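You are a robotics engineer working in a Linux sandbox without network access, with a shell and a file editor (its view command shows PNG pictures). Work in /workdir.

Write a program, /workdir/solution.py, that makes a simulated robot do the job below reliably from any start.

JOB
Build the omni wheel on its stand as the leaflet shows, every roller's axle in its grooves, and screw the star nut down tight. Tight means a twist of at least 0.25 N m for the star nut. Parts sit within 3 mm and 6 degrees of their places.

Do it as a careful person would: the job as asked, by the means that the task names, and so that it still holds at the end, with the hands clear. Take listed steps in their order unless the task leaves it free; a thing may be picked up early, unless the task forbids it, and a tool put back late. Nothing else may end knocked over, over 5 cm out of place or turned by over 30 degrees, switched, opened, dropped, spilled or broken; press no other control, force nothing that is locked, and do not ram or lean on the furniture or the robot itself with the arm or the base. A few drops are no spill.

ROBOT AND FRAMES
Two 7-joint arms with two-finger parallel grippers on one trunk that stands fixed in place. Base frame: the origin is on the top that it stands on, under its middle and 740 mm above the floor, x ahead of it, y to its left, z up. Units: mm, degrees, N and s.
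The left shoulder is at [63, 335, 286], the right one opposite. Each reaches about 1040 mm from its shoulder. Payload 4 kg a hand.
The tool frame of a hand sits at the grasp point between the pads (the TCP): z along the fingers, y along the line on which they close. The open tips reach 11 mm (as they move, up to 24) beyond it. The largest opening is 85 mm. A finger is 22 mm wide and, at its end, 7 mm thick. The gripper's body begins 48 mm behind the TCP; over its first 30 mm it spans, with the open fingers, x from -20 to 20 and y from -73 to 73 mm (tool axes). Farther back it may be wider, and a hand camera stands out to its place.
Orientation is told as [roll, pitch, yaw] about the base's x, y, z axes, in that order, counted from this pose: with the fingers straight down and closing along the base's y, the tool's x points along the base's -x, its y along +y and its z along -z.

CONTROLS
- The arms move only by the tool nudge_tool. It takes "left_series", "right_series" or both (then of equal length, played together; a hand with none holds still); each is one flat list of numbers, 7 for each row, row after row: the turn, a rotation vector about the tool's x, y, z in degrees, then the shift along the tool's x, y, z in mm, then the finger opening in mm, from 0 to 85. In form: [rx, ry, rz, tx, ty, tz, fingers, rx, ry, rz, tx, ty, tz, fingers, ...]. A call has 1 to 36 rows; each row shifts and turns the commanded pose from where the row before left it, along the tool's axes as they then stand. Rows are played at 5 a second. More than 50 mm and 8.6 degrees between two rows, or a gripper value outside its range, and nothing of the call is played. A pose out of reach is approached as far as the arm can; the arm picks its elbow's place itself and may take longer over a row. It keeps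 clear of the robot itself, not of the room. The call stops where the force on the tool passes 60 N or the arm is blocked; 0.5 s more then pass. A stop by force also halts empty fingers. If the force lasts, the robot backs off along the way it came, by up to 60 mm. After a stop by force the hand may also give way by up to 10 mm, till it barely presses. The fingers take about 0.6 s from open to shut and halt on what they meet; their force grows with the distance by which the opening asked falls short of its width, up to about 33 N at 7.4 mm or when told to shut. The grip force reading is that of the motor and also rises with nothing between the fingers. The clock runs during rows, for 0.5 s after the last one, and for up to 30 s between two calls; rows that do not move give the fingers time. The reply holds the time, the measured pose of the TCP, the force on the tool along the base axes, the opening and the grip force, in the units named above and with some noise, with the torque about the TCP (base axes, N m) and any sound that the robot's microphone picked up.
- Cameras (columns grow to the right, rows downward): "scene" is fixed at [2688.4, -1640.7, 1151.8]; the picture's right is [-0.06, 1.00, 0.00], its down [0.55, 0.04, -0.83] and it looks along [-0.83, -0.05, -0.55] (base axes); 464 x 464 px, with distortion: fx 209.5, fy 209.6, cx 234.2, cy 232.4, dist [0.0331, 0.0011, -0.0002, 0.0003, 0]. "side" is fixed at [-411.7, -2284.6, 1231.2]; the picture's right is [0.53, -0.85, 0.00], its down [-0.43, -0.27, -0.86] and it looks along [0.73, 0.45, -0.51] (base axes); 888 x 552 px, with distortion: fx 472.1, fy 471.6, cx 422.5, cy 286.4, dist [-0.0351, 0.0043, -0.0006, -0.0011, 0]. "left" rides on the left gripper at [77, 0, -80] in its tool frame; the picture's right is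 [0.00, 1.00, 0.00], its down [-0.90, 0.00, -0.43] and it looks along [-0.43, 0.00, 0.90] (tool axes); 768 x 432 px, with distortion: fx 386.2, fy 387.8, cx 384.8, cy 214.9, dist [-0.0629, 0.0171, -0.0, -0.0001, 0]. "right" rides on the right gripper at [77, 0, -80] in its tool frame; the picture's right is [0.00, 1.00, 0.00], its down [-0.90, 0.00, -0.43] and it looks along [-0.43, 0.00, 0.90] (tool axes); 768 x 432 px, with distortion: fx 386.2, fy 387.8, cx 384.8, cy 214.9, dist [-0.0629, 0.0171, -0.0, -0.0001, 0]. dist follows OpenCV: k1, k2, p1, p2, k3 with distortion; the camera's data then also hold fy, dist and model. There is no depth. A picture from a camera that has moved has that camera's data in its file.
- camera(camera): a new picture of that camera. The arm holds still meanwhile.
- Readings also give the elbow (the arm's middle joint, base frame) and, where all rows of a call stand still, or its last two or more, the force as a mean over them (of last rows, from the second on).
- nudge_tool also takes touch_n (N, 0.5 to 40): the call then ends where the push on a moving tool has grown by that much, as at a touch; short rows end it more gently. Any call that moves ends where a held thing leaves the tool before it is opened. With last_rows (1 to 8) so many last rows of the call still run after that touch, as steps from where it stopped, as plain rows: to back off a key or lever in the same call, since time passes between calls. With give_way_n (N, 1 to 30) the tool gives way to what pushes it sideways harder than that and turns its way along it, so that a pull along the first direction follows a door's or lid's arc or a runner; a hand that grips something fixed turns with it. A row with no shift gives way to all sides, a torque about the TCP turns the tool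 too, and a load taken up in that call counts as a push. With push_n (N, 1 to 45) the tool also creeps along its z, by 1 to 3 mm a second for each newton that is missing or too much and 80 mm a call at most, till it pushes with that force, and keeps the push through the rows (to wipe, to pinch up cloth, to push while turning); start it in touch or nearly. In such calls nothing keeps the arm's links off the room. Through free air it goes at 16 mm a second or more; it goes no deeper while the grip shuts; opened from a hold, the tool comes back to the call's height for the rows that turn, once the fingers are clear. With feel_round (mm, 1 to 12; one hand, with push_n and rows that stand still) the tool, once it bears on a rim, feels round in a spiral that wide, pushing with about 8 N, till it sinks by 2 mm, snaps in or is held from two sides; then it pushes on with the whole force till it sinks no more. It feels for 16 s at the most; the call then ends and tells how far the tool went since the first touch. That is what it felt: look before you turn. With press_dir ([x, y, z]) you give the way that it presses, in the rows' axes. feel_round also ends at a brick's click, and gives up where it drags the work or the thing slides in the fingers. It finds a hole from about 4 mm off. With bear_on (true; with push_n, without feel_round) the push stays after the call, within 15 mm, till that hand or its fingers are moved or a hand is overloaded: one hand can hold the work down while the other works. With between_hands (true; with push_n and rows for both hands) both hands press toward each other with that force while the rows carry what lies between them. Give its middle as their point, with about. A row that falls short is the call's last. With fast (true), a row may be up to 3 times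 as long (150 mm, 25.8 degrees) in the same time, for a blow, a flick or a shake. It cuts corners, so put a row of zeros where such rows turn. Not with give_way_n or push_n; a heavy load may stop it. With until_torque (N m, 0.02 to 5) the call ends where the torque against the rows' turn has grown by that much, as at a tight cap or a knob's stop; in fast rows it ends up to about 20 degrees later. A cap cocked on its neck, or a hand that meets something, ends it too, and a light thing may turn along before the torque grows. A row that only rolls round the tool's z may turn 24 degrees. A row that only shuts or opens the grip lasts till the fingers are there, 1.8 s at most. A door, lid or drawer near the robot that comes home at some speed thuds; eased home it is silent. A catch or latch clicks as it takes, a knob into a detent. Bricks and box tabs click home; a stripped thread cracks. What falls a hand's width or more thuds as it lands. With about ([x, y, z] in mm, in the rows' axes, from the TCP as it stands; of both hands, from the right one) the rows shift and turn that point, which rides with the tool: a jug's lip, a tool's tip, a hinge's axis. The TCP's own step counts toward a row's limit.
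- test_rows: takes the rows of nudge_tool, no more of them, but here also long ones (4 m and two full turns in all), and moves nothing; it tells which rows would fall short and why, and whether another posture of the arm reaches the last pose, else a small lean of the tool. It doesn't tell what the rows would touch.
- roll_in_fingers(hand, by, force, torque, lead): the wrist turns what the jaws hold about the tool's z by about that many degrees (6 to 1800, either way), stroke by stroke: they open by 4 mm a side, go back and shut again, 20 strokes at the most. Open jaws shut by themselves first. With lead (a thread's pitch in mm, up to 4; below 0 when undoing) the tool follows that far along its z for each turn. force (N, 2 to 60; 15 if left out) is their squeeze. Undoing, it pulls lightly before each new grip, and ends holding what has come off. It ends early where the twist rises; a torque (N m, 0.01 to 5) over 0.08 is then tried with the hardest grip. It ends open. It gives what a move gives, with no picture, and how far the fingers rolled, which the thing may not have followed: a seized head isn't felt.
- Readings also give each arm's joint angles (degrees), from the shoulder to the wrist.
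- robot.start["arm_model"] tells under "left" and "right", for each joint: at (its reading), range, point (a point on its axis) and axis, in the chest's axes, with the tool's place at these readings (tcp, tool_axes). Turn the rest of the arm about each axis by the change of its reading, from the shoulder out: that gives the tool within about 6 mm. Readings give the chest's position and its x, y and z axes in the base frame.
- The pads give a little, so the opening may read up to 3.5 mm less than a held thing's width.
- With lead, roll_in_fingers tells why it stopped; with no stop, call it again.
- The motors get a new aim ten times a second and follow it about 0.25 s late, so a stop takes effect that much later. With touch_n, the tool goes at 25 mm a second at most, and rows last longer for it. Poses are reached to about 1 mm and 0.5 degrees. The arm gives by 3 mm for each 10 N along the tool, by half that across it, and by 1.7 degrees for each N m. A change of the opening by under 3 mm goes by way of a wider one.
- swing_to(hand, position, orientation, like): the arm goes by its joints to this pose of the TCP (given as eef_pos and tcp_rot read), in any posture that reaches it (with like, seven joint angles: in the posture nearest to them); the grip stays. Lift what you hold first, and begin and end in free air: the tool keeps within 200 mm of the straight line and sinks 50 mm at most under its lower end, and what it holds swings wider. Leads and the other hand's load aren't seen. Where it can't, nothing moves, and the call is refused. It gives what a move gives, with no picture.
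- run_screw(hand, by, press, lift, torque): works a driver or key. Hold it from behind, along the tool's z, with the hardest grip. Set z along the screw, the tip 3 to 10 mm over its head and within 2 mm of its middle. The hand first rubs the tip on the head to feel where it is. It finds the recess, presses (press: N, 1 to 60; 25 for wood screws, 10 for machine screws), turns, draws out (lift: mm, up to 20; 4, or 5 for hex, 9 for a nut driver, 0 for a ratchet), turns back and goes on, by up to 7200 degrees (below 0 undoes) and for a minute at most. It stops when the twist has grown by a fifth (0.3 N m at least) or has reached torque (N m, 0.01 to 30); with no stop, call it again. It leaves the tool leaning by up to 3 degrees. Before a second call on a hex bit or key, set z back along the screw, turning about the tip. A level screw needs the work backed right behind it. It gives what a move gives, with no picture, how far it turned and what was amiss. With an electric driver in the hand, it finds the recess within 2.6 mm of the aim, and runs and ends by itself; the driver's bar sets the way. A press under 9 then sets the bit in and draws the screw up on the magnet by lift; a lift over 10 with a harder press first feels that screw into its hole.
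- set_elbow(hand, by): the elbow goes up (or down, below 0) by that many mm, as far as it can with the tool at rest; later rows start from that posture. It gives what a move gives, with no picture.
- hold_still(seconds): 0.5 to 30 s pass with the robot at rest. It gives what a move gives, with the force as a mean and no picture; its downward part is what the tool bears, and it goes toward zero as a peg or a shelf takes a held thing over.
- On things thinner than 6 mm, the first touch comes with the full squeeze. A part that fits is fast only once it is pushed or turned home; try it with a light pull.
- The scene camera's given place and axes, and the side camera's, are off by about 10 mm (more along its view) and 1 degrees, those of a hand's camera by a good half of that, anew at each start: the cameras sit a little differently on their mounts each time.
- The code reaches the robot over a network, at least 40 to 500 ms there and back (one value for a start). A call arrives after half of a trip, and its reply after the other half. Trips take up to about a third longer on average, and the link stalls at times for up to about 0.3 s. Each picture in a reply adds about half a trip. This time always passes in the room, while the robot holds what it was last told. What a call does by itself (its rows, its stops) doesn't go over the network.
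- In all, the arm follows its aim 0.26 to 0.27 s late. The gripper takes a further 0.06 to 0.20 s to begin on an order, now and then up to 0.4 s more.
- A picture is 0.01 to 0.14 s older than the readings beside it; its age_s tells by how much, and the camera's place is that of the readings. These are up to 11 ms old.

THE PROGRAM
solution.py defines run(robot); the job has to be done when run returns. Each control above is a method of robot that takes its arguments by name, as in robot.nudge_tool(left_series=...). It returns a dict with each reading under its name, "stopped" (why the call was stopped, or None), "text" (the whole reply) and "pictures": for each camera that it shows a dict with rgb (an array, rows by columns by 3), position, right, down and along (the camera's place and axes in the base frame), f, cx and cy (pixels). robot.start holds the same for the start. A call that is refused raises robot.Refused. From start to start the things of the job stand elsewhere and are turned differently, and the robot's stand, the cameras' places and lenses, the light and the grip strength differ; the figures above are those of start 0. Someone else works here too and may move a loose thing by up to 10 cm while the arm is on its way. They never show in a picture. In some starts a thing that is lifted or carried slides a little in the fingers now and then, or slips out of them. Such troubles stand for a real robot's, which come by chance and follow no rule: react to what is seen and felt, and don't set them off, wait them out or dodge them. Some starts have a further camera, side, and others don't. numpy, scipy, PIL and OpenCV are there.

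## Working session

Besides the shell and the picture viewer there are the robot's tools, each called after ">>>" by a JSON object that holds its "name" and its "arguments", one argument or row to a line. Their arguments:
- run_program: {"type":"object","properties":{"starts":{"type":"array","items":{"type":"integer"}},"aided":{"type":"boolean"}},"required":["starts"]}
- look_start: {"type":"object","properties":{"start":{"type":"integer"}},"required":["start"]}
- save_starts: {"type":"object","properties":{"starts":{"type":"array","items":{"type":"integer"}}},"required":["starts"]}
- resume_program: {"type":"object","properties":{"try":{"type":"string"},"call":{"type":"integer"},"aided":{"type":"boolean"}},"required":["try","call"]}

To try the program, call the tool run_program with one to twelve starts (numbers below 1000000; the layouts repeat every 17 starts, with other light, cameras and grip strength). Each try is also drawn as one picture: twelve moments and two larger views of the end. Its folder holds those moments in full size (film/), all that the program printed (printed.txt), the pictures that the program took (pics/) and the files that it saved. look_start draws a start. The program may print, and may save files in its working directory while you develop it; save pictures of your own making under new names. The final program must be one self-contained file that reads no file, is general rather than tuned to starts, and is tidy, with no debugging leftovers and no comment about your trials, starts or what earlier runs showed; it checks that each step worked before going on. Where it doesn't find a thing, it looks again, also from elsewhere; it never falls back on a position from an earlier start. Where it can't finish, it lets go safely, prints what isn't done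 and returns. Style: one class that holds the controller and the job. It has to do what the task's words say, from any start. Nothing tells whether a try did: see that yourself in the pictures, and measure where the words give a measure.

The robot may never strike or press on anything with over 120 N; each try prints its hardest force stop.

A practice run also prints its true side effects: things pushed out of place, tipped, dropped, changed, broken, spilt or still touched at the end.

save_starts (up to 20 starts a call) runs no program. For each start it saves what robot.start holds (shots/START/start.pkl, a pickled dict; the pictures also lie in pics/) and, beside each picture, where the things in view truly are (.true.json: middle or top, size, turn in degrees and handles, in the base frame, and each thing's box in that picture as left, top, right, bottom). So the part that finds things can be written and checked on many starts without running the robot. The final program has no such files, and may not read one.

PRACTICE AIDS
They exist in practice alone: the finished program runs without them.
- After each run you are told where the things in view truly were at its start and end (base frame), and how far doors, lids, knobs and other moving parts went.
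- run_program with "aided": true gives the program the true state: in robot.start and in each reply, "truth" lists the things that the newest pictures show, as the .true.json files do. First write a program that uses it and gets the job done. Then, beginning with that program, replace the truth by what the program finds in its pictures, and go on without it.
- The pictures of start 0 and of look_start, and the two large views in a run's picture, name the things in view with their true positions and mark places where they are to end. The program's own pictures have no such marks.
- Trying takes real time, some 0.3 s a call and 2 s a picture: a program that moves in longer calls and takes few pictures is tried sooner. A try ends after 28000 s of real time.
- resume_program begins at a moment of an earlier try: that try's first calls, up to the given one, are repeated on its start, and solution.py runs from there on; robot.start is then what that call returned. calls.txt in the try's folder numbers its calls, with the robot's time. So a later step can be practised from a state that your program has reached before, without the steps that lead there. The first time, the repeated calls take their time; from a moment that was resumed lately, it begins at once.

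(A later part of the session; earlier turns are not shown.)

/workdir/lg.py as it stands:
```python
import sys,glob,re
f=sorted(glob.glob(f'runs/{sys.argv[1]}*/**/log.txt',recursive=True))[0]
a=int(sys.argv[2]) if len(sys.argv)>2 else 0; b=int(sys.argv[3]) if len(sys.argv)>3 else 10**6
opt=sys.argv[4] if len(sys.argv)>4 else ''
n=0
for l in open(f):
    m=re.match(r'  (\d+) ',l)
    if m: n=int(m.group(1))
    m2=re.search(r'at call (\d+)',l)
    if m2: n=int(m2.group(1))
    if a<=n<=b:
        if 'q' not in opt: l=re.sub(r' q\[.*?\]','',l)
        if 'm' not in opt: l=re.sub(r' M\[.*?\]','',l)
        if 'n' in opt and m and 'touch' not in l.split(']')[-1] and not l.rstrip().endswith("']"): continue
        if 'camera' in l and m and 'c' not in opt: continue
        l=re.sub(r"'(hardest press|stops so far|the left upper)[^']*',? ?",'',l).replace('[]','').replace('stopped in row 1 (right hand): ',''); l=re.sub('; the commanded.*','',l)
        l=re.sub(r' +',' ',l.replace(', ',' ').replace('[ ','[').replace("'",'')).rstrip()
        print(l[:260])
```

```bash
cd /workdir && python3 lg.py 031_start75 386 999 qm | tail -60; wc src/*.py
```

```text
tighten_nut at call 386
 387 swing0 t722.0 [490.5 -84.5 224.8] [0.2 -0.1 -33.8] F[-0.6 -0.1 0.3] M[0.03 0.0 0.01] w58.0 q[27 29 -3 83 2 67 115]
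 388 nudge4 t723.5 [490.8 -83.8 196.6] [-0.3 0.3 -33.8] F[-0.6 0.6 -0.2] M[0.0 0.05 -0.03] w58.0 q[27 31 -4 85 2 64 115]
 389 nudge1 {touch_n: 6} t725.7 [491.6 -85.1 158.0] [0.1 -0.1 -33.5] F[0.0 -0.5 0.9] M[-0.03 -0.02 -0.03] w58.0 q[28 33 -2 89 2 57 116]
 390 nudge2 t726.8 [491.6 -85.1 158.0] [0.0 -0.1 -33.5] F[-0.1 -0.6 -0.3] M[0.0 0.02 -0.01] w58.0 q[28 33 -2 89 2 57 116]
 391 nudge2 t727.9 [490.5 -84.9 157.3] [0.0 -0.1 -33.5] F[1.0 -0.4 -0.1] M[0.0 -0.01 0.02] w58.0 q[28 33 -2 90 2 57 116]
 392 nudge3 t729.5 [490.9 -84.4 157.5] [0.2 -0.2 -33.5] F[2.4 -0.6 -0.1] M[0.02 0.0 -0.02] w39.7 q[28 33 -2 90 2 57 116]
 393 nudge16 {push_n: 4 until_torque: 0.3} t735.1 [490.4 -83.7 156.8] [0.0 0.1 146.3] F[0.5 -0.7 3.6] M[-0.02 0.02 0.05] w39.7 q[54 37 40 90 -26 62 -41]
 394 nudge3 t737.2 [490.4 -83.7 156.8] [0.1 0.1 146.3] F[0.6 -0.4 0.1] M[-0.01 -0.02 -0.02] w56.2 q[54 37 40 90 -26 62 -41]
 395 nudge17 t741.2 [490.3 -84.6 154.0] [0.2 -0.1 -93.7] F[0.1 -1.1 0.5] M[0.0 -0.04 -0.02] w56.2 q[34 34 7 90 -5 57 61]
 396 nudge2 t742.3 [490.3 -84.6 154.0] [0.2 -0.1 -93.8] F[-0.7 -0.3 0.3] M[0.02 0.02 0.02] w56.2 q[34 34 7 90 -5 57 61]
 397 roll_0 {hand: right by: 900 lead: 1.25 torque: 0.8} t806.2 [490.8 -83.7 152.1] [0.0 -0.2 85.7] F[0.3 0.2 -0.4] M[-0.04 0.0 0.02] w60.1 q[48 36 31 91 -20 59 -106] [fingers rolled: 900.0 strokes: 6]
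 398 nudge2 t807.2 [492.0 -84.1 151.8] [0.0 -0.2 85.7] F[0.5 0.2 0.0] M[-0.02 0.0 0.02] w56.1 q[48 36 30 91 -20 59 -106]
 399 nudge2 t808.3 [490.4 -84.6 152.5] [0.0 -0.2 85.8] F[-0.3 -0.4 -0.4] M[0.01 -0.03 -0.01] w56.1 q[48 36 31 91 -20 59 -106]
 400 roll_0 {hand: right by: 900 lead: 1.25 torque: 0.8} t870.4 [491.3 -84.4 150.7] [1.1 0.3 6.3] F[-0.2 0.1 -0.6] M[0.01 0.0 -0.03] w60.2 q[56 40 46 91 -32 63 -176] [fingers rolled: 800.0 strokes: 5]
 401 nudge2 t871.5 [491.3 -84.8 150.8] [0.4 0.0 6.3] F[-0.1 -0.4 0.5] M[0.0 0.01 0.02] w55.9 q[58 40 48 91 -33 64 -175]
 402 roll_0 {hand: right by: 900 lead: 1.25 torque: 0.8} t921.0 [490.9 -83.7 150.2] [0.0 -0.4 85.0] F[-0.2 -1.0 0.2] M[0.0 -0.04 0.0] w59.8 q[46 35 26 91 -18 58 -109] the twist at the wrist rose to the torque asked for [fingers rolled: 319.0 strokes: 5 stopped
let_go [60] at call 402
 403 nudge3 t922.2 [490.9 -83.7 150.2] [0.0 -0.4 85.0] F[-0.3 0.3 -0.3] M[-0.01 -0.02 0.01] w59.8 q[46 35 26 91 -18 58 -109]
 404 nudge6 t924.1 [490.2 -83.4 233.6] [0.0 -0.4 85.0] F[0.2 0.3 0.8] M[0.04 0.0 -0.02] w59.8 q[47 30 28 83 -15 70 -112]
see_nut [np.float64(119.25)] at call 404
see_on_stand [star nut np.float64(115.25) 138.0] at call 404
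 fit star nut [491.7 -85.9 122.3] h96.9 t2.8 d[-1.3 -1. 2. ][0.1 -2.8 11.3] s0.36
 fit star nut [490.5 -84.7 119.7] h102.2 t1.0 d[-0.2 0.4 -0.5][0.8 0.6 6.6] s0.87
 fit star nut [490.5 -84.7 119.7] h102.2 t1.0 d[-0.1 0.4 -0.5][0.9 0.5 -3.4] s0.87
 fit star nut [490.5 -84.7 119.7] h102.3 t1.1 d[-0.1 0.4 -0.5][ 1. 0.4 -13.3] s0.87
 fit star nut [487.9 -85.1 114.5] h118.1 t2.5 d[1.2 2.8 -5.8][-0. 2.5 -7.5] s0.34
 fit star nut [492.9 -86.9 113.8] h139.1 t4.1 d[-3.2 0.3 -6.5][-0.8 -4.1 3.5] s0.33
 406 swing0 t937.8 [490.9 -84.4 225.2] [-0.1 0.1 -17.9] F[-0.4 0.8 -0.7] M[-0.01 0.0 0.02] w59.8 q[29 29 0 83 0 68 132]
 407 nudge4 t939.3 [491.0 -85.4 187.2] [0.0 -0.1 -17.9] F[0.5 -0.4 0.1] M[-0.03 0.03 -0.01] w58.0 q[29 31 -1 87 0 62 132]
 408 nudge1 {touch_n: 6} t941.6 [491.4 -82.5 149.3] [0.0 -0.1 -17.9] F[0.5 -0.6 0.0] M[0.0 -0.01 0.0] w58.0 q[30 34 0 90 0 56 132]
 409 nudge2 t942.7 [490.8 -84.3 147.7] [0.1 -0.1 -17.4] F[-1.2 0.1 -0.2] M[-0.01 0.02 0.01] w58.0 q[30 34 0 90 0 56 133]
 410 nudge3 t944.4 [490.9 -84.0 147.9] [0.1 -0.1 -17.5] F[-1.2 -0.2 0.5] M[-0.32 -0.06 0.0] w40.2 q[30 34 0 90 0 56 133]
 411 nudge30 {until_torque: 0.5} t945.5 [490.7 -83.9 147.8] [0.2 -0.1 -18.3] F[0.3 1.4 0.9] M[-0.29 0.23 -0.17] w40.2 q[30 34 0 90 0 55 132] stopped in row 3 (right hand): the torque grew by the amount asked
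stands True
 412 nudge4 t947.0 [490.7 -83.9 147.7] [0.1 -0.1 -18.7] F[-0.7 -1.2 1.3] M[0.29 -0.22 0.3] w40.5 q[30 34 0 90 0 56 132]
 413 nudge4 t948.5 [490.6 -83.9 147.6] [0.1 -0.1 -19.8] F[1.1 0.6 0.6] M[-0.16 0.12 0.7] w40.5 q[30 34 1 90 0 56 131]
 414 nudge4 t949.9 [490.6 -83.8 147.5] [0.0 -0.1 -21.5] F[0.1 0.2 1.8] M[-0.15 0.19 0.54] w40.6 q[30 34 1 90 -1 56 129]
 415 nudge4 t951.4 [490.5 -83.8 147.4] [0.0 -0.1 -22.8] F[0.5 -0.8 1.0] M[-0.25 0.26 0.53] w41.4 q[30 34 1 90 -1 56 128]
 416 nudge4 t952.9 [490.3 -83.6 147.1] [0.0 -0.1 -24.7] F[-0.4 -0.2 0.1] M[0.27 -0.26 0.48] w41.5 q[31 34 2 90 -1 56 127]
 417 nudge4 t954.3 [490.4 -83.6 147.0] [0.0 -0.1 -25.9] F[1.4 -0.8 -0.9] M[0.03 -0.03 0.57] w42.0 q[31 34 2 90 -1 56 126]
 418 nudge4 t955.8 [490.5 -83.6 146.9] [-0.1 0.0 -27.6] F[-2.0 0.1 0.2] M[0.26 -0.23 0.51] w42.0 q[31 34 2 90 -2 56 124]
 419 nudge4 t957.3 [490.7 -83.9 146.9] [0.3 0.1 -28.9] F[1.7 1.5 -0.2] M[-0.06 -0.03 0.62] w42.2 q[31 34 2 90 -2 55 123]
let_go [60] at call 419
 420 nudge3 t958.9 [490.7 -83.9 146.9] [0.3 0.1 -29.9] F[-0.6 0.2 0.5] M[0.03 -0.01 0.02] w60.0 q[31 34 3 90 -2 55 122]
 421 nudge6 t960.8 [489.5 -84.0 233.0] [0.3 0.1 -29.9] F[0.0 -0.6 0.4] M[-0.03 0.0 -0.03] w60.0 q[31 28 2 83 -1 69 121]
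free_hand at call 421
  479  2777 22208 src/a_vision.py
  844  4957 43124 src/b_robot.py
 1323  7734 65332 total
```

```bash
cd /workdir && cat src/b_robot.py
```

```text
# ---------------------------------------------------------------- the hand

FINGERS_DOWN = np.diag([1.0, -1.0, -1.0])
HAND_BOXES = np.array([((-20, -73, -78), (20, 73, -48)), ((-60, -45, -125), (45, 45, -78)),
                       ((-45, -45, -310), (45, 45, -125)), ((45, -45, -110), (100, 45, -68))], float)


def hand_axes(azimuth, lean):
    """The tool's axes with its camera side towards `azimuth` and its fingers leaning that way."""
    return rot([0, 0, azimuth]) @ rot([0, -lean, 0]) @ FINGERS_DOWN


def euler_angles(pose):
    """Roll, pitch and yaw of a tool, as the robot tells them."""
    axes = pose[:3, :3] * [-1, 1, -1]
    return [float(heading(axes[2, :0:-1])), float(-np.degrees(np.arcsin(axes[2, 0]))),
            float(heading(axes[:, 0]))]


def backed(pose, distance):
    return pose @ frame([0, 0, -distance])


def route(start, goal):
    """Poses on the straight way to a goal, no more than a row apart."""
    shift, turn = goal[:3, 3] - start[:3, 3], rot_vector(inv(start) @ goal)
    count = int(max(norm(shift) / 42, norm(turn) / 8)) + 1
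    return [frame(start[:3, 3] + share * shift, start[:3, :3] @ rot(share * turn))
            for share in np.arange(1, count + 1) / count]


def hand_points(opening, margin):
    """Points spread through the hand grown by `margin`, closest together in the fingers."""
    clouds = []
    for boxes, spacing in ((finger_boxes(opening), 6), (HAND_BOXES, 11)):
        for low, high in boxes:
            axes = [np.linspace(a - margin, b + margin, int((b - a) / spacing) + 2)
                    for a, b in zip(low, high)]
            clouds.append(np.stack(np.meshgrid(*axes), -1).reshape(-1, 3))
    return np.vstack(clouds)


def grips(width, doubt, opening, azimuths, leans, band=None, side=frame(), detours=0, rests=((0, 0),)):
    """Ways to hold a part that lies on one `side`, each with the tool's pose in the part's frame.

    `width` lies between the pads, give or take `doubt`, and the hand comes with `opening`. The pads
    keep within the heights of `band`, or else take the part's origin. With `detours`, the part has
    to be laid down and taken anew that many times. Each of `rests` is a way to lay it down: how far
    beyond a free place, and by how much the hand leans further for it.
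    """
    ways = []
    for azimuth, lean in product(azimuths, leans):
        axes, slope = hand_axes(azimuth, lean), np.radians(lean)
        tips = 7.5 * axes[:, 2]
        if band is not None:
            low, high = band
            tips = rot(UP * azimuth) @ [(high - low) * np.tan(slope) / 2, 0, low + 11 * abs(np.sin(slope))]
        ways.append(Record(pose=side @ frame(tips - finger_reach(width) * axes[:, 2], axes), lean=lean,
                           width=width, doubt=doubt, opening=opening, detours=detours,
                           rests=[frame([beyond, 0, 95], hand_axes(0, lean + by)) for beyond, by in rests]))
    return ways


def bottom_grips(leans, **more):
    return grips(58, 4, 74, range(0, 360, 90), leans, band=(3, 18), **more)


FAR_LEANS = (0, 15, 25, *range(35, 71, 5))
GRIPS = {
    BOTTOM.name: bottom_grips((30, 35, 40)) + bottom_grips((0, 15), detours=1)
    + bottom_grips((-30, -35), side=BOTTOM.sides[1], detours=1, rests=[(50, 90)])
    + bottom_grips((0, 15, 30), side=BOTTOM.sides[1], detours=2),
    MIDDLE.name: grips(58, 4, 74, range(45, 360, 90), range(0, 41, 10), band=(19, 36)),
    TOP.name: grips(38, 4, 56, range(0, 360, 30), FAR_LEANS, band=(13.5, 23.5)),
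    NUT.name: grips(39.6, 3, 58, range(0, 360, 60), FAR_LEANS, band=(5, 19)),
    ROLLER.name: grips(62, 1.3, 76, (0, 180), (0, 10, 20, 30, 40, 45, 50), rests=[(0, 0), (0, 30)])
    + grips(32, 3, 48, (90, 270), (0, 15, 30, 45), detours=1),
}


# ---------------------------------------------------------------- the job

WORK_AREA, BENCH_MIDDLE = ((100, 1080), (-440, 80)), -200
SURVEY = np.array([(560, -200), (760, -200), (270, -210)])
SURVEY_SHIFTS = ((0, 0), (40, 90), (-30, -70))
FLOORS = (7, 25, 45)
TRAVEL_HEIGHT, STAND_OFF = 225, 85
COLLISION_COST, DETOUR_COST = 300, 190
BOARD_TOP, COLLAR_TOP, POST_TOP, THREAD_TOP, STUD_TOP = 10.0, 41.8, 117.8, 128.0, 138.0
AXLE_RADIUS, AXLE_DEPTH, BARREL_RADIUS = 46.2, 4.2, 16.3
PITCH = 1.25
TIGHT, TWIST = 0.25, 0.8  # N m: what the job asks for, and what the wrist is told to reach


class Mishap(Exception):
    """A step went other than planned and can be tried again."""


class Unfinished(Exception):
    """A step of the job cannot be done."""


class WheelBuilder:
    def __init__(self, robot):
        self.robot, self.reading = robot, robot.start
        self.opening = {"left": 85.0, "right": 85.0}
        arm = robot.start["arm_model"]["right"]
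        shoulder, elbow, wrist = np.array(arm["point"])[[1, 3, 5]]
        self.shoulder = shoulder + robot.start["chest position"]
        self.links = norm(np.array([elbow - shoulder, wrist - elbow, arm["tcp"] - wrist]))
        self.camera_on_hand = inv(self.hand()) @ make_view(robot.start["pictures"]["right"], None, 0).pose
        self.mount = np.eye(4)
        self.bench = self.stand = self.held = None
        self.loose, self.built, self.vacant, self.failed = [], [], [], []

    # ------------------------------------------------------------ moving

    def hand(self, side="right"):
        roll, pitch, yaw = self.reading[f"{side}_tcp_rot"]
        axes = rot([0, 0, yaw]) @ rot([0, pitch, 0]) @ rot([roll, 0, 0]) @ np.diag([-1.0, 1.0, -1.0])
        return frame(self.reading[f"{side}_eef_pos"], axes)

    def width(self):
        return self.reading["right_grip_width"]

    def force(self):
        return np.array(self.reading["right_wrist_force"])

    def posture(self, pose):
        """The right arm's joint angles at a pose, with the elbow up, and how far it is stretched."""
        upper, fore, hand = self.links
        line = pose[:3, 3] - hand * pose[:3, 2] - self.shoulder
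        stretch, across = norm(line), unit(np.cross(UP, line))
        along = min((stretch ** 2 + upper ** 2 - fore ** 2) / (2 * stretch), upper)
        elbow = along * unit(line) + np.sqrt(upper ** 2 - along ** 2) * np.cross(unit(line), across)
        forearm = unit(line - elbow)
        hinge = np.cross(forearm, pose[:3, 2])
        joints = [heading(line), heading([elbow @ UP, np.cross(UP, elbow) @ across]), 0.0,
                  angle_between(elbow, forearm),
                  heading([hinge @ across, np.cross(hinge, across) @ forearm]),
                  angle_between(forearm, pose[:3, 2]),
                  heading([-hinge @ pose[:3, 1], hinge @ pose[:3, 0]])]
        return np.array(joints), stretch

    def strain(self, pose):
        """Grows as a pose nears the limits of the arm or the leaflet's side of the bench."""
        joints, stretch = self.posture(pose)
        twist, bend, roll = abs(joints[4:])
        x, y, z = put(pose, np.array([[100, 0, -80], [0, 73, -48], [0, -73, -48], [0, 0, -280]])).T
        excess = [(stretch - 690) / 2, (stretch - 725) * 10, (290 - stretch) / 2, 22 - bend, bend - 103,
                  (twist - 65) / 4, (roll - 150) / 6, *(y + 20 - 0.36 * z)[x < 790] / 6]
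        return (np.maximum(excess, 0) ** 2).sum()

    def order(self, control, **arguments):
        """Calls a control; tells whether it ran to its end, and notices a part slipping out."""
        self.reading = control(**arguments)
        stop = self.reading["stopped"] or ""
        if self.held is not None and self.held.firm:
            if "left the tool" in stop or abs(self.width() - self.held.width) > 2.5:
                raise Mishap(f"the {self.held.part.name} slipped")
        return not stop and "out of reach" not in self.reading["text"]

    def play(self, path, rest=0, side="right", **options):
        """Plays one row for each pose and then `rest` still ones; tells whether nothing stopped it."""
        poses = [self.hand(side), *path]
        poses += poses[-1:] * rest
        steps = [inv(a) @ b for a, b in zip(poses, poses[1:])]
        rows = [[*rot_vector(step).round(4), *step[:3, 3].round(4), self.opening[side]] for step in steps]
        calls = [{f"{side}_series": np.ravel(rows[i:i + 36]).tolist()} for i in range(0, len(rows), 36)]
        return all(self.order(self.robot.nudge_tool, **series, **options) for series in calls)

    def move(self, goal, rest=2, **options):
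        return self.play(route(self.hand(), goal), rest, **options)

    def feel(self, goal, force):
        """Creeps towards a pose; tells whether it got there without a touch of that force."""
        return self.move(goal, rest=0, touch_n=force)

    def swing(self, goal, joints, side="right"):
        """Goes to a pose by the joints; tells whether the robot found a way."""
        try:
            self.order(self.robot.swing_to, hand=side, position=goal[:3, 3].tolist(),
                       orientation=euler_angles(goal), like=np.clip(joints, -170, 170).tolist())
        except self.robot.Refused:
            return False
        return True

    def cross(self, goal):
        """Swings to a pose, if need be by way of an upright one with the wrist rolled half way."""
        joints = self.posture(goal)[0]
        if self.swing(goal, joints):
            return
        roll = (self.reading["right_joint angles"][6] + joints[6]) / 2
        place = (self.hand()[:3, 3] + goal[:3, 3]) / 2 + UP * 40
        half_way = min((frame(place, hand_axes(azimuth, 0)) for azimuth in range(0, 360, 10)),
                       key=lambda pose: abs(self.posture(pose)[0][6] - roll))
        for pose in (half_way, goal):
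            if not self.swing(pose, self.posture(pose)[0]):
                self.move(pose, rest=0)

    def rise(self):
        if self.hand()[2, 3] < TRAVEL_HEIGHT - 10:
            self.move(at_height(self.hand(), TRAVEL_HEIGHT), rest=0)

    def travel(self, goal):
        """Goes to a pose in free air, crossing above everything on the bench."""
        distance, angle = gap(self.hand(), goal)
        if distance > 40 or angle > 20:
            above = at_height(goal, max(goal[2, 3], TRAVEL_HEIGHT))
            self.rise()
            self.cross(above)
            if gap(self.hand(), above)[0] > 40:
                raise Mishap("the arm was stopped on its way")
        self.move(goal, rest=3)
        if gap(self.hand(), goal)[0] > 15:
            raise Mishap("the arm did not get to its place")

    def settle(self, goal, tolerance, tries=12):
        """Aims anew until the hand is within `tolerance` along and about the goal's axes, or presses."""
        for attempt in range(tries):
            error = inv(self.hand()) @ goal
            error = np.r_[error[:3, 3], rot_vector(error)]
            if np.all(abs(error) < np.array(tolerance) * (1 + attempt / 15)) or norm(self.force()) > 7:
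                return
            self.move(self.hand() @ nudged(error * np.where(abs(error) > 2, 0.9, 0.5)), rest=1)

    def set_fingers(self, opening):
        self.opening["right"] = float(opening)
        self.play([], rest=3)

    def park_left_arm(self):
        """Takes the left hand over the leaflet, its elbow upright and so clear of the wall."""
        start, mirror = self.hand("left"), np.diag([1.0, -1.0, 1.0, 1.0])
        self.play(route(start, at_height(start, max(start[2, 3], 335))), side="left")
        aside = frame([480, 250, 380], hand_axes(195, 0))
        if not self.swing(aside, self.posture(mirror @ aside @ mirror)[0], "left"):
            self.play(route(self.hand("left"), aside), side="left")

    # ------------------------------------------------------------ looking

    def look(self):
        view = make_view(self.robot.camera(camera="right")["pictures"]["right"], None, self.width())
        view.hand = view.pose @ inv(self.camera_on_hand)
        return view

    def gaze(self, point, azimuth, lean, distance):
        """The hand's pose that has `point` in the middle of the picture."""
        pose = frame(rotation=hand_axes(azimuth, lean))
        return frame(point - put(pose @ self.camera_on_hand, UP * distance)) @ pose

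    def look_down_at(self, x, y, z=0, distance=440):
        """A wide view from whichever side is easiest on the arm."""
        poses = [(self.gaze(np.array([x, y, z]), azimuth, lean, distance),
                  abs(azimuth) / 30 + abs(lean - 25) / 5)
                 for azimuth in (0, 90, -90) for lean in (5, 15, 25, 35, 45)]
        self.opening["right"] = 85.0
        self.travel(min(poses, key=lambda entry: self.strain(entry[0]) + entry[1])[0])
        return self.look()

    def obstacles(self, but=None):
        things = [(STAND, self.stand)] if self.stand is not None else []
        return things + [(item.part, item.pose) for item in self.built + self.loose if item is not but]

    def refit(self, part, guess, views, spread, but=None, slack=12):
        """The fit of a part near `guess`, or None unless edges and colour bear it out.

        A nut that looks light, as it does in glare, needs all the more edges.
        """
        if part is ROLLER:
            spread = [*spread[:4], 0.01, spread[5]]
        others = self.obstacles(but)
        if self.held is not None:
            others.append((self.held.part, views[-1].hand @ self.held.pose))
        others = [(other, pose) for other, pose in others if norm(pose[:2, 3] - guess[:2, 3]) < 150
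                  and (other.colour != part.colour or gap(pose, guess)[0] > 25)]
        result = fit(part, guess, spread, views, self.mount, others, slack, 8 if slack else 4)
        camera, needed = views[-1].pose @ self.mount, 0.6 if len(views) == 1 else 0.45
        if part.colour == "black" and colour_share(part, result.pose, views[-1], camera, self.bench) < 0.7:
            needed = 0.78 if part is NUT else np.inf
        return result if result.support > needed else None

    def is_plausible(self, part, result):
        """Whether a loose part shows plainly, and is no shadow under a plate or in a pocket."""
        if result is None or result.shown < 0.6:
            return False
        if part.colour != "black":
            return True
        place, turn = result.pose[:3, 3], heading(result.pose[:3, 0])
        pockets = [self.pocket(plate, angle) for plate in self.plates() for angle in range(0, 360, 45)]
        in_pocket = any(norm(place[:2] - pocket[:2, 3]) < 12
                        and abs(wrap(turn - heading(pocket[:3, 0]), 180)) < 20 for pocket in pockets)
        in_plate = any(norm(place[:2] - pose[:2, 3]) < plate.radius
                       and place[2] < pose[2, 3] + plate.height + 8
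                       for plate, pose in self.obstacles() if plate in (BOTTOM, MIDDLE, TOP))
        return place[2] + part.level > 11 and not in_plate and not (in_pocket and part is ROLLER)

    def recognise(self, part, guess, views, spread, but=None, slack=0, steep=False):
        """Fits a loose part near `guess`; where that does not convince, also as leaning on an edge.

        A plate counts as seen from its underside only where that fits clearly better.
< truncated lines 303-541 >
...(part=part, grip=grip, pose=in_hand, width=self.width(), firm=True)
        self.forget([other for other in self.loose if other is item or other.part is part is not ROLLER])
        self.lift(40 if on_post else STAND_OFF)
        if not grip.detours:
            self.check_hold(self.look())
        return True

    def lift(self, distance):
        """Draws the held part away; where there is room, it goes inwards from the bench's edges."""
        start = self.hand()
        lifted, clear = raised(start, 14), backed(raised(start, 14), distance)
        _, y, z = start[:3, 3]
        inward = frame([clear[0, 3], np.clip(BENCH_MIDDLE, y - 60, y + 60), z + 85], start[:3, :3])
        room = min(self.off_axis(pose @ self.held.pose) for pose in (start, inward)) > 140
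        if room and self.crowding([inward], self.width()) + self.strain(inward) < self.strain(clear) + 20:
            lifted, clear = raised(start, 30), inward
        self.play([lifted, *route(lifted, clear)], rest=2)

    def check_hold(self, view):
        """Measures anew how the held part sits in the fingers."""
        part, grip = self.held.part, self.held.grip
        spread = [3, 0.5, 3, 1, 1, 1] if part is ROLLER else [3, 3, 3, 4, 4, 4]
        for slack in (12, 40):
            result = self.refit(part, view.hand @ self.held.pose, [view], spread, slack=slack)
            if result is not None and abs(self.width() - grip.width) < grip.doubt + 1:
                self.held.pose = inv(view.hand) @ result.pose
                return
        raise Mishap(f"the {part.name} does not sit right in the fingers")

    def carried(self):
        return self.hand() @ self.held.pose

    def off_axis(self, pose):
        return norm(pose[:2, 3] - self.stand[:2, 3])

    def let_go(self, opening, distance=STAND_OFF):
        self.held = None
        self.set_fingers(opening)
        self.move(backed(self.hand(), distance), rest=3)

    def set_down(self):
        """Lowers what the fingers hold until it rests where a plate has lain, or else straight down."""
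        part = self.held.part
        if self.off_axis(self.carried()) < 10:
            self.feel(raised(self.hand(), max(STUD_TOP + 8 - self.carried()[2, 3], 0)), 20)
        free = [place for place in self.vacant
                if all(gap(place, item.pose)[0] > part.radius + item.part.radius for item in self.loose)]
        goals = [place @ turned(z=turn) @ rest
                 for place, turn, rest in product(free, range(0, 360, 15), self.held.grip.rests)]

        def cost(goal):
            way = [raised(goal, -40), backed(raised(goal, -40), STAND_OFF), at_height(goal, TRAVEL_HEIGHT)]
            return sum(map(self.strain, way)) + self.crowding(way, self.width()) + self.off_axis(goal) / 2

        if goals:
            with suppress(Mishap):
                self.travel(min(goals, key=cost))
        self.feel(raised(self.hand(), -self.carried()[2, 3] - 5), 4)

    def lay_aside(self):
        """Lays the held part down for a better grip; an overturned plate goes on its rim and is tipped."""
        self.set_down()
        part, pose = self.held.part, self.carried()
        self.let_go(self.held.grip.opening, 110)
        if abs(tilt(pose) - 90) < 10:
            outward = pose[:3, 2]
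            hook = frame(put(pose, UP * (part.height + 25)) + UP * 55, hand_axes(heading(outward), 25))
            self.opening["right"] = 56.0
            self.travel(hook)
            self.move(frame(-100 * outward) @ hook)

    def free_hand(self, seat=None):
        """Lets go without a fall: over its seat a part is left there, elsewhere it is laid down."""
        if self.held is not None:
            self.held.firm = False
            offset = self.carried()[:3, 3] - (np.inf if seat is None else seat[:3, 3])
            if self.width() > 3 and not (norm(offset[:2]) < 5 and offset[2] < 20):
                self.set_down()
            self.let_go(min(self.width() + 16, 85), 40)
        self.rise()

    # ------------------------------------------------------------ the steps

    def plates(self):
        return [item for item in self.built if item.part.colour != "black"]

    def next_seat(self):
        """Where the next plate or the nut belongs, on top of what is built."""
        plates = self.plates()
        turn = wrap(heading(plates[-1].pose[:3, 0]) - heading(self.stand[:3, 0]), 90) if plates else 0
        return raised(self.stand, COLLAR_TOP + sum(item.part.height for item in plates)) @ turned(z=turn)

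    def pocket(self, plate, turn):
        """Where a roller lies with its axle in the plate's grooves."""
        top = levelled(at_height(plate.pose, plate.top))
        return top @ turned(z=turn) @ frame([AXLE_RADIUS, 0, -AXLE_DEPTH])

    def add(self, part, find_seat, place, inspect):
        """Fetches a part and places it, again if need be, until `inspect` finds it in its seat."""
        for _ in range(6):
            try:
                self.fetch(part, find_seat())
                place(find_seat())
            except Mishap:
                self.free_hand(find_seat())
                self.follow_stand()
            pose = inspect(find_seat())
            if pose is not None:
                self.built.append(Record(part=part, pose=pose, top=find_seat()[2, 3] + part.height))
                return
            self.search(part)
        raise Unfinished(f"the {part.name} does not go into its place")

    def lower(self, stages, twist):
        """Feels the held part down through those of the poses that lie below it, up to a touch."""
        for stage in stages:
            goal = stage @ turned(z=twist) @ inv(self.held.pose)
            if goal[2, 3] < self.hand()[2, 3] + 2:
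                if not self.feel(goal, 8):
                    return
                if stage is not stages[-1]:
                    self.settle(goal, [0.6, 0.6, 0.8, 0.6, 0.6, 0.6])

    def thread_on(self, stages, home):
        """Lowers the held part through poses on the stand's axis, and lets go at height `home`."""
        self.travel(at_height(stages[0], STUD_TOP + 15) @ inv(self.held.pose))
        twists = [0, 0.7, -0.7, 0, 1.5, -1.5, 0.7, -0.7, 2.5, -2.5]
        for attempt in range(len(twists)):
            self.check_hold(self.look())
            self.lower(stages, twists[0])
            if attempt and self.carried()[2, 3] > max(POST_TOP - 6, home + 2.5):
                self.play([], rest=2, push_n=8, feel_round=4, press_dir=(-self.hand()[2, :3]).tolist())
            above = self.carried()[2, 3] - home
            if above < -5:
                self.move(raised(self.hand(), 30))
                raise Mishap(f"nothing bears the {self.held.part.name}")
            if above < 2.5:
                self.let_go(self.held.grip.opening)
                return
            if above < 13:  # its pockets have met the ends of the rollers
                twists.pop(0)
            self.move(raised(self.hand(), 5))
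        raise Mishap(f"the {self.held.part.name} does not go down")

    def see_on_stand(self, part, guess, low, high):
        """The pose of a part that is seen on the stand's axis between two heights, or None."""
        x, y, z = guess[:3, 3]
        for attempt in range(2):
            near = gap(self.hand(), guess)[0] < 150 and attempt == 0
            view = self.look() if near else self.look_down_at(x + 40 * attempt, y, z, 250)
            results = [self.refit(part, guess @ turned(z=turn), [view], [1, 1, 4, 2, 2, 5])
                       for turn in (range(0, NUT.period, 10) if part is NUT else [0])]
            best = max(filter(None, results), key=lambda result: result.support, default=None)
            if best is not None and low < best.pose[2, 3] < high and self.off_axis(best.pose) < 3:
                return best.pose
        return None

    def add_plate(self, part):
        def place(seat):
            aim = self.plan_place(part, seat, inv(self.held.pose), self.hand())[1]
            square_on = aim @ turned(z=wrap(heading(self.stand[:3, 0]) - heading(aim[:3, 0]), 90))
            self.thread_on([*(at_height(square_on, z) for z in (STUD_TOP + 4, POST_TOP + 2, POST_TOP - 8)),
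                            raised(aim, 13), raised(aim, -8)], seat[2, 3])

        self.add(part, self.next_seat, place,
                 lambda seat: self.see_on_stand(part, seat, seat[2, 3] - 4, seat[2, 3] + 3))

    def add_bottom_plate(self):
        """The first plate, once it sits, also serves to refine the camera's place on the hand."""
        self.add_plate(BOTTOM)
        plate, stations = self.built[-1], ((110, 25, 210), (20, 0, 220), (-90, 0, 220))
        result = self.calibrate(BOTTOM, plate.pose, [], stations, [(STAND, self.stand)])
        if result.support > 0.6:
            plate.pose, self.mount = result.pose, result.mount

    def lay_roller(self, plate, turn):
        """Brings the axle over its grooves, the finger tips just above the plate, and lets it sink in."""
        self.travel(raised(self.pocket(plate, turn), 55) @ inv(self.held.pose))
        view = self.look()
        self.check_hold(view)
        result = self.refit(plate.part, plate.pose, [view], [1, 1, 1, 0.5, 0.5, 3], plate)
        if result is None:
            raise Mishap(f"the {plate.part.name} is not in its place")
        plate.pose = result.pose
        goal = at_height(self.pocket(plate, turn) @ inv(self.held.pose), plate.top + 1.5 + finger_reach(62))
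        for _ in range(3):
            self.settle(raised(goal, 14), [1, 0.8, 2, 1, 1, 1])
            self.feel(goal, 5)
            if self.hand()[2, 3] < goal[2, 3] + 3:
                self.settle(goal, [0.9, 0.45, 1, 1, 1, 0.8])
                self.let_go(70, 32)
                return
            self.move(raised(self.hand(), 8))
        raise Mishap("the roller does not go into its pocket")

    def touch_roller(self, seat):
        """Feels the barrel's top, which lies low enough only with the axle in both grooves."""
        tips_on_top = raised(seat, BARREL_RADIUS + finger_reach(0)) @ frame(rotation=FINGERS_DOWN)
        self.travel(raised(tips_on_top, 16))
        for _ in range(3):
            self.set_fingers(0)
            touched = not self.feel(raised(tips_on_top, -6), 3)
            excess = self.hand()[2, 3] - tips_on_top[2, 3]
            if not touched or excess > 14:
                return None
            if excess < 2:
                return seat
            self.move(raised(tips_on_top, 20))
            self.set_fingers(70)
            pinch = at_height(tips_on_top, seat[2, 3] + AXLE_DEPTH + 2 + finger_reach(43))
            self.feel(pinch, 5)
            self.settle(pinch, [1, 0.5, 1, 1, 1, 1])
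            self.set_fingers(41)  # the barrel's ends between the pads centre it in the pocket
            self.let_go(70, 30)
        return None

    def add_rollers(self, first_turn):
        plate = self.built[-1]
        for turn in range(first_turn, 360, 90):
            self.add(ROLLER, lambda: self.pocket(plate, turn), lambda _: self.lay_roller(plate, turn),
                     self.touch_roller)

    def add_nut(self):
        """Leaves the nut on the stud, resting on the start of the thread."""
        def place(seat):
            aim = self.plan_place(NUT, seat, inv(self.held.pose), self.hand())[1]
            self.thread_on([at_height(aim, STUD_TOP + 3), raised(aim, -8)], THREAD_TOP + 0.5)

        self.add(NUT, lambda: at_height(self.stand, THREAD_TOP), place,
                 lambda seat: self.see_on_stand(NUT, seat, THREAD_TOP - 8, THREAD_TOP + 6))

    def grip_nut(self, nut):
        """Takes the nut on the stud from straight above, with the wrist wound back for a long stroke."""
        upright = levelled(frame([*self.stand[:2, 3], nut[2, 3]], nut[:3, :3]))
        grip = min((grip for grip in GRIPS[NUT.name] if grip.lean == 0),
                   key=lambda grip: abs(self.posture(upright @ grip.pose)[0][6] - 115))
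        self.opening["right"] = grip.opening
        self.travel(backed(upright @ grip.pose, 40))
        return self.close_on(upright @ grip.pose, grip)

    def screw_down(self):
        """Starts the thread under a light push, then turns the nut until the twist rises."""
        if self.play([self.hand() @ turned(z=angle) for angle in range(12, 181, 12)], rest=1,
                     push_n=4, until_torque=0.3):
            self.set_fingers(56)
            self.move(self.hand() @ turned(z=-120))
        for _ in range(6):
            self.opening["right"] = 56.0
            self.settle(frame([*self.stand[:2, 3], self.hand()[2, 3]],
                              hand_axes(heading(self.hand()[:3, 0]), 0)), [0.5, 0.5, 1, 0.6, 0.6, 3])
            if not self.order(self.robot.roll_in_fingers, hand="right", by=900, lead=PITCH, torque=TWIST):
                return

    def stands_twist(self):
        """Whether the gripped nut stands twice the twist that counts as tight."""
        self.play([self.hand() @ turned(z=angle) for angle in range(1, 31)], until_torque=2 * TIGHT)
        return "torque grew" in (self.reading["stopped"] or "")

    def see_nut(self, home):
        for _ in range(2):
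            nut = self.see_on_stand(NUT, at_height(self.stand, home + 1), home - 4, STUD_TOP)
            if nut is not None:
                return nut
            self.follow_stand()
        raise Unfinished("the star nut is not seen on the stud")

    def tighten_nut(self):
        """Screws the nut down until it is seen on the plate and proves tight in a fresh grip."""
        nut, home = self.built.pop().pose, self.built[-1].top
        for _ in range(5):
            if self.grip_nut(nut):
                if nut[2, 3] < home + 4 and self.stands_twist():
                    self.let_go(60)
                    return
                self.screw_down()
            self.let_go(60 if self.width() > 3 else 0)
            nut = self.see_nut(home)
        raise Unfinished("the star nut is not tight on the plate")

    def get_ready(self):
        self.park_left_arm()
        self.find_stand()
        self.survey([BOTTOM, MIDDLE, TOP, NUT, ROLLER])

    def build(self):
        steps = [("finding the stand and the parts", self.get_ready),
                 ("the orange plate", self.add_bottom_plate),
                 ("the lower rollers", lambda: self.add_rollers(0)),
                 ("the white plate", lambda: self.add_plate(MIDDLE)),
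                 ("the upper rollers", lambda: self.add_rollers(45)),
                 ("the yellow plate", lambda: self.add_plate(TOP)),
                 ("putting the star nut on", self.add_nut),
                 ("tightening the star nut", self.tighten_nut)]
        try:
            while steps:
                steps[0][1]()
                steps.pop(0)
        except (Mishap, Unfinished, self.robot.Refused) as trouble:
            print(f"Stopped because {trouble}. Not done: {', '.join(name for name, _ in steps)}.")
        self.free_hand()


def run(robot):
    WheelBuilder(robot).build()
```

```bash
cd /workdir && sed -n 268,520p src/b_robot.py
```

```text
        A nut that looks light, as it does in glare, needs all the more edges.
        """
        if part is ROLLER:
            spread = [*spread[:4], 0.01, spread[5]]
        others = self.obstacles(but)
        if self.held is not None:
            others.append((self.held.part, views[-1].hand @ self.held.pose))
        others = [(other, pose) for other, pose in others if norm(pose[:2, 3] - guess[:2, 3]) < 150
                  and (other.colour != part.colour or gap(pose, guess)[0] > 25)]
        result = fit(part, guess, spread, views, self.mount, others, slack, 8 if slack else 4)
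        camera, needed = views[-1].pose @ self.mount, 0.6 if len(views) == 1 else 0.45
        if part.colour == "black" and colour_share(part, result.pose, views[-1], camera, self.bench) < 0.7:
            needed = 0.78 if part is NUT else np.inf
        return result if result.support > needed else None

    def is_plausible(self, part, result):
        """Whether a loose part shows plainly, and is no shadow under a plate or in a pocket."""
        if result is None or result.shown < 0.6:
            return False
        if part.colour != "black":
            return True
        place, turn = result.pose[:3, 3], heading(result.pose[:3, 0])
        pockets = [self.pocket(plate, angle) for plate in self.plates() for angle in range(0, 360, 45)]
        in_pocket = any(norm(place[:2] - pocket[:2, 3]) < 12
                        and abs(wrap(turn - heading(pocket[:3, 0]), 180)) < 20 for pocket in pockets)
        in_plate = any(norm(place[:2] - pose[:2, 3]) < plate.radius
                       and place[2] < pose[2, 3] + plate.height + 8
                       for plate, pose in self.obstacles() if plate in (BOTTOM, MIDDLE, TOP))
        return place[2] + part.level > 11 and not in_plate and not (in_pocket and part is ROLLER)

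    def recognise(self, part, guess, views, spread, but=None, slack=0, steep=False):
        """Fits a loose part near `guess`; where that does not convince, also as leaning on an edge.

        A plate counts as seen from its underside only where that fits clearly better.
        """
        plain = [self.refit(part, guess @ side, views, spread, but, slack) for side in part.sides]
        leans = ring(500 / part.radius, 6)
        if part is ROLLER:
            leans = leans[::3] if len(views) > 1 and not any(plain) else []
        elif any(result.support > 0.8 for result in filter(None, plain)):
            leans = []
        elif steep and part is not NUT:
            leans, slack = [*leans, *ring(20, 8), *ring(35, 10), *ring(55, 12)], 15
        pivot = frame(UP * part.level)
        level = levelled(min((guess @ side for side in part.sides), key=tilt) @ pivot)
        leaning = [self.refit(part, level @ turned(x, y) @ inv(pivot) @ side, views,
                              [*spread[:3], 5, 5, spread[5]], but, slack)
                   for (x, y), side in product(leans, part.sides)]
        scored = [(result.support + bonus - 0.08 * ((inv(result.pose) @ views[-1].pose)[2, 3] < 0), result)
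                  for results, bonus in ((plain, 0.05), (leaning, 0)) for result in results
                  if self.is_plausible(part, result)]
        return max(scored, key=lambda entry: entry[0], default=(0, None))[1]

    def note(self, part, view, area=WORK_AREA, floor=FLOORS[0]):
        """Adds to the loose parts those of one kind that a view shows lying at about height `floor`."""
        base, count, spread = floor, 3, [5, 5, 8, 4, 4, 5]
        if part is ROLLER:
            base, count, spread = floor + 19, 12, [5, 5, 1.5, 0.2, 0.2, 5]
        for guess in spot(part, view, view.pose @ self.mount, area, base, self.bench, count):
            result = self.recognise(part, guess, [view], spread, steep=floor > FLOORS[0])
            if result is None:
                continue
            worth = result.support + result.shown / 2 - gap(result.pose, view.pose)[0] / 1000
            rivals = [item for item in self.loose
                      if item.part.colour == part.colour and gap(item.pose, result.pose)[0] < 30]
            if all(worth > item.worth for item in rivals):
                self.forget(rivals)
                self.loose.append(Record(part=part, pose=result.pose, worth=worth))

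    def forget(self, items):
        self.loose = [item for item in self.loose if all(item is not other for other in items)]

    def calibrate(self, part, pose, views, stations, others=()):
        """Fits a part and the camera's true place on the hand to pairs of views from several sides."""
        result = Record(pose=pose, mount=self.mount)
        for azimuth, lean, distance in stations:
            station = self.gaze(put(result.pose, UP * 30), azimuth, lean, distance)
            for aside in (-0.3, 0.3):
                self.travel(station @ frame([0, aside * distance, 0]))
                views = views + [self.look()]
                for slack in (30, 4):
                    result = fit(part, result.pose, [6, 6, 1, 0.3, 0.3, 3], views, result.mount, others,
                                 slack, mount_spread=[3, 3, 5, 0.5, 0.5, 0.5])
        return result

    def find_stand(self):
        """Finds the stand with a camera whose place on the hand is at first known only roughly."""
        for x, y in np.vstack([SURVEY[:2] + shift for shift in SURVEY_SHIFTS]):
            view = self.look_down_at(x, y)
            if self.bench is None:
                self.bench = bench_colour(view, WORK_AREA)
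            mounts = [frame(UP * forward) for forward in range(-24, 25, 8)]
            fits = [fit(STAND, guess, [5, 5, 2, 0.5, 0.5, 4], [view], mount, reach=5) for mount in mounts
                    for guess in spot(STAND, view, view.pose @ mount, WORK_AREA, 0, self.bench, 1)]
            best = max(fits, key=lambda result: result.support, default=None)
            if best is not None and best.support > 0.5:
                self.mount = best.mount
                stations = (0, 0, 300), (-100, 0, 280), (110, 20, 280)
                result = self.calibrate(STAND, best.pose, [view], stations)
                if result.support > 0.5:
                    self.stand, self.mount = levelled(at_height(result.pose, 0)), result.mount
                    return
        raise Unfinished("the stand was not found")

    def has_loose(self, part):
        return any(item.part is part for item in self.loose)

    def survey(self, parts, shift=(0, 0)):
        """Looks over the bench; parts that do not lie on it are looked for on top of other things."""
        views = [self.look_down_at(x, y) for x, y in SURVEY + shift]
        for floor in FLOORS:
            for view in views:
                for part in parts:
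                    self.note(part, view, floor=floor)
            parts = [part for part in parts if not self.has_loose(part)]

    def follow_stand(self):
        """Returns a view of the stand; if it was pushed, all that is built has gone along with it."""
        top = ([Record(part=STAND, pose=self.stand)] + self.plates())[-1]
        view, shifts = self.look_down_at(*self.stand[:2, 3], 60, 370), [np.eye(4)]
        for guess in spot(top.part, view, view.pose @ self.mount, self.around_stand(190),
                          top.pose[2, 3], self.bench, 1):
            turn = wrap(heading(guess[:3, 0]) - heading(top.pose[:3, 0]), 90)
            shifts.append(frame(guess[:3, 3], rot(UP * turn)) @ frame(-top.pose[:3, 3]))
        best = max((fit(STAND, shift @ self.stand, [5, 5, 0.2, 0.1, 0.1, 4], [view], self.mount,
                        [(item.part, shift @ item.pose) for item in self.built], 10) for shift in shifts),
                   key=lambda result: result.support)
        if best.support > 0.5 and max(gap(best.pose, self.stand)) > 1.5:
            shift = levelled(at_height(best.pose, 0)) @ inv(self.stand)
            self.stand = shift @ self.stand
            for item in self.built:
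                item.pose = shift @ item.pose
        return view

    def around_stand(self, reach):
        return self.stand[:2, 3:] + [-reach, reach]

    def search(self, part):
        """Looks afresh for the loose parts of one kind, also on top of what is built."""
        self.forget([item for item in self.loose if item.part is part])
        view, top = self.follow_stand(), self.next_seat()[2, 3]
        for floor in [top - 3] if part is ROLLER else np.arange(top, THREAD_TOP, 15):
            self.note(part, view, self.around_stand(130), floor)
        self.survey([part])

    # ------------------------------------------------------------ picking up and letting go

    def crowding(self, poses, opening, but=None):
        """Grows as the hand at any of these poses comes near the bench or a known part."""
        cost = 0.0
        for margin, weight in ((0.5, COLLISION_COST), (4, 8)):
            cloud = hand_points(opening, margin)
            points = np.stack([put(pose, cloud) for pose in poses])
            cost += weight * (points[..., 2] < np.where(cloud[:, 2] < -20, BOARD_TOP, 0)).any()
            points = points[points[..., 2] < STUD_TOP]
            for part, pose in self.obstacles(but):
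                near = points[norm(points[:, :2] - pose[:2, 3]) < part.radius + 5]
                cost += weight * part.inside(put(inv(pose), near)).any()
        return cost

    def plan_place(self, part, seat, grip, start):
        """Of the turns that the part's symmetry allows, the cost and seat easiest to reach from `start`."""
        seats = [seat @ turned(z=turn) for turn in range(0, 360, part.period)]
        roll = self.posture(start)[0][6]
        costs = [self.strain(s @ grip) + self.strain(at_height(s, STUD_TOP + 15) @ grip)
                 + ((self.posture(s @ grip)[0][6] - roll) / 100) ** 2 for s in seats]
        return min(costs), seats[int(np.argmin(costs))]

    def plan_grip(self, item, seat, detour_cost):
        """The cost and the grip, if any, that suit best both where a part lies and where it goes."""
        plans = []
        for grip in GRIPS[item.part.name]:
            grasp = item.pose @ grip.pose
            cost = abs(grip.lean) / 4 + detour_cost * grip.detours - 50 * item.worth
            cost += self.strain(grasp) + self.strain(backed(grasp, STAND_OFF))
            cost += sum(70 * (abs(grasp[:3, 1] @ other[:3, 1]) > 0.9) + 30 * (gap(grasp, other)[1] < 15)
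                        for other in self.failed if gap(grasp, other)[0] < 30)
            if item.part is not ROLLER and not grip.detours:
                cost += self.plan_place(item.part, seat, grip.pose, grasp)[0]
            plans.append((cost, grip))
        best = (10 * COLLISION_COST, None)
        for cost, grip in sorted(plans, key=lambda plan: plan[0]):
            if cost >= best[0]:
                break
            stand_off, *way = [backed(item.pose @ grip.pose, back) for back in (STAND_OFF, 50, 20, 0)]
            if self.crowding([stand_off, raised(stand_off, 40)], grip.opening) < COLLISION_COST:
                cost += self.crowding(way, grip.opening, item)
                best = min(best, (cost, grip), key=lambda plan: plan[0])
        return best

    def approach(self, item, grip):
        """Goes to the stand-off and returns close views; the depth of a black part takes two."""
        self.opening["right"] = grip.opening
        stand_off = backed(item.pose @ grip.pose, STAND_OFF)
        if item.part.colour != "black":
            self.travel(stand_off)
            return [self.look()]
        shifts = ((110, 0, 0), (70, 0, 0), (0, 90, 0), (0, -90, 0), (90, 0, -70), (0, 0, -90))
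        sides = [stand_off @ frame(shift) for shift in shifts]
        costs = [self.strain(side) + self.crowding(route(stand_off, raised(side, -10)), grip.opening)
                 + 3 * rank for rank, side in enumerate(sides)]
        self.travel(sides[int(np.argmin(costs))])
        first = self.look()
        self.move(stand_off, rest=3)
        return [first, self.look()]

    def fetch(self, part, seat):
        """Picks up a part of this kind, wherever it lies by now; one on the stand comes first."""
        shifts, detour_cost = list(SURVEY_SHIFTS), DETOUR_COST
        spread = [6, 6, 6, 0.2 if part is ROLLER else 5, 5, 6]
        for _ in range(16):
            while not self.has_loose(part):
                if not shifts:
                    raise Unfinished(f"no {part.name} was found that the hand can take")
                self.survey([part], shifts.pop(0))
            items = [item for item in self.loose if item.part is part]
            items = [item for item in items if self.off_axis(item.pose) < 70] or items
            _, grip, item = min(((*self.plan_grip(item, seat, detour_cost), item) for item in items),
                                key=lambda plan: plan[0])
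            if grip is None:
                self.forget(items)
                continue
            try:
                views = self.approach(item, grip)
            except Mishap:
                self.failed.append(item.pose @ grip.pose)
                continue
            result = self.recognise(part, item.pose, views, spread, item, 20)
            if result is None:
                self.forget([item])
                self.note(part, views[-1])
                continue
            moved, item.pose = gap(result.pose, item.pose), result.pose
            if not np.all(np.less(moved, (14, 10))):
                continue
            if not self.grasp(item, grip):
                self.failed.append(item.pose @ grip.pose)
            elif grip.detours:
                detour_cost += DETOUR_COST
                self.lay_aside()
                self.survey([part])
            else:
                return
        raise Unfinished(f"the {part.name} could not be picked up")

    def close_on(self, grasp, grip):
        """Comes down round a part and shuts the fingers; tells whether they hold it as they should."""
        if not self.feel(backed(grasp, 2), 6):
            return False
        self.settle(grasp, [1.0, 1.5, 0.8, 1.5, 1.5, 1.5], tries=5)
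        self.set_fingers(0)
        return abs(self.width() - grip.width) < grip.doubt
```

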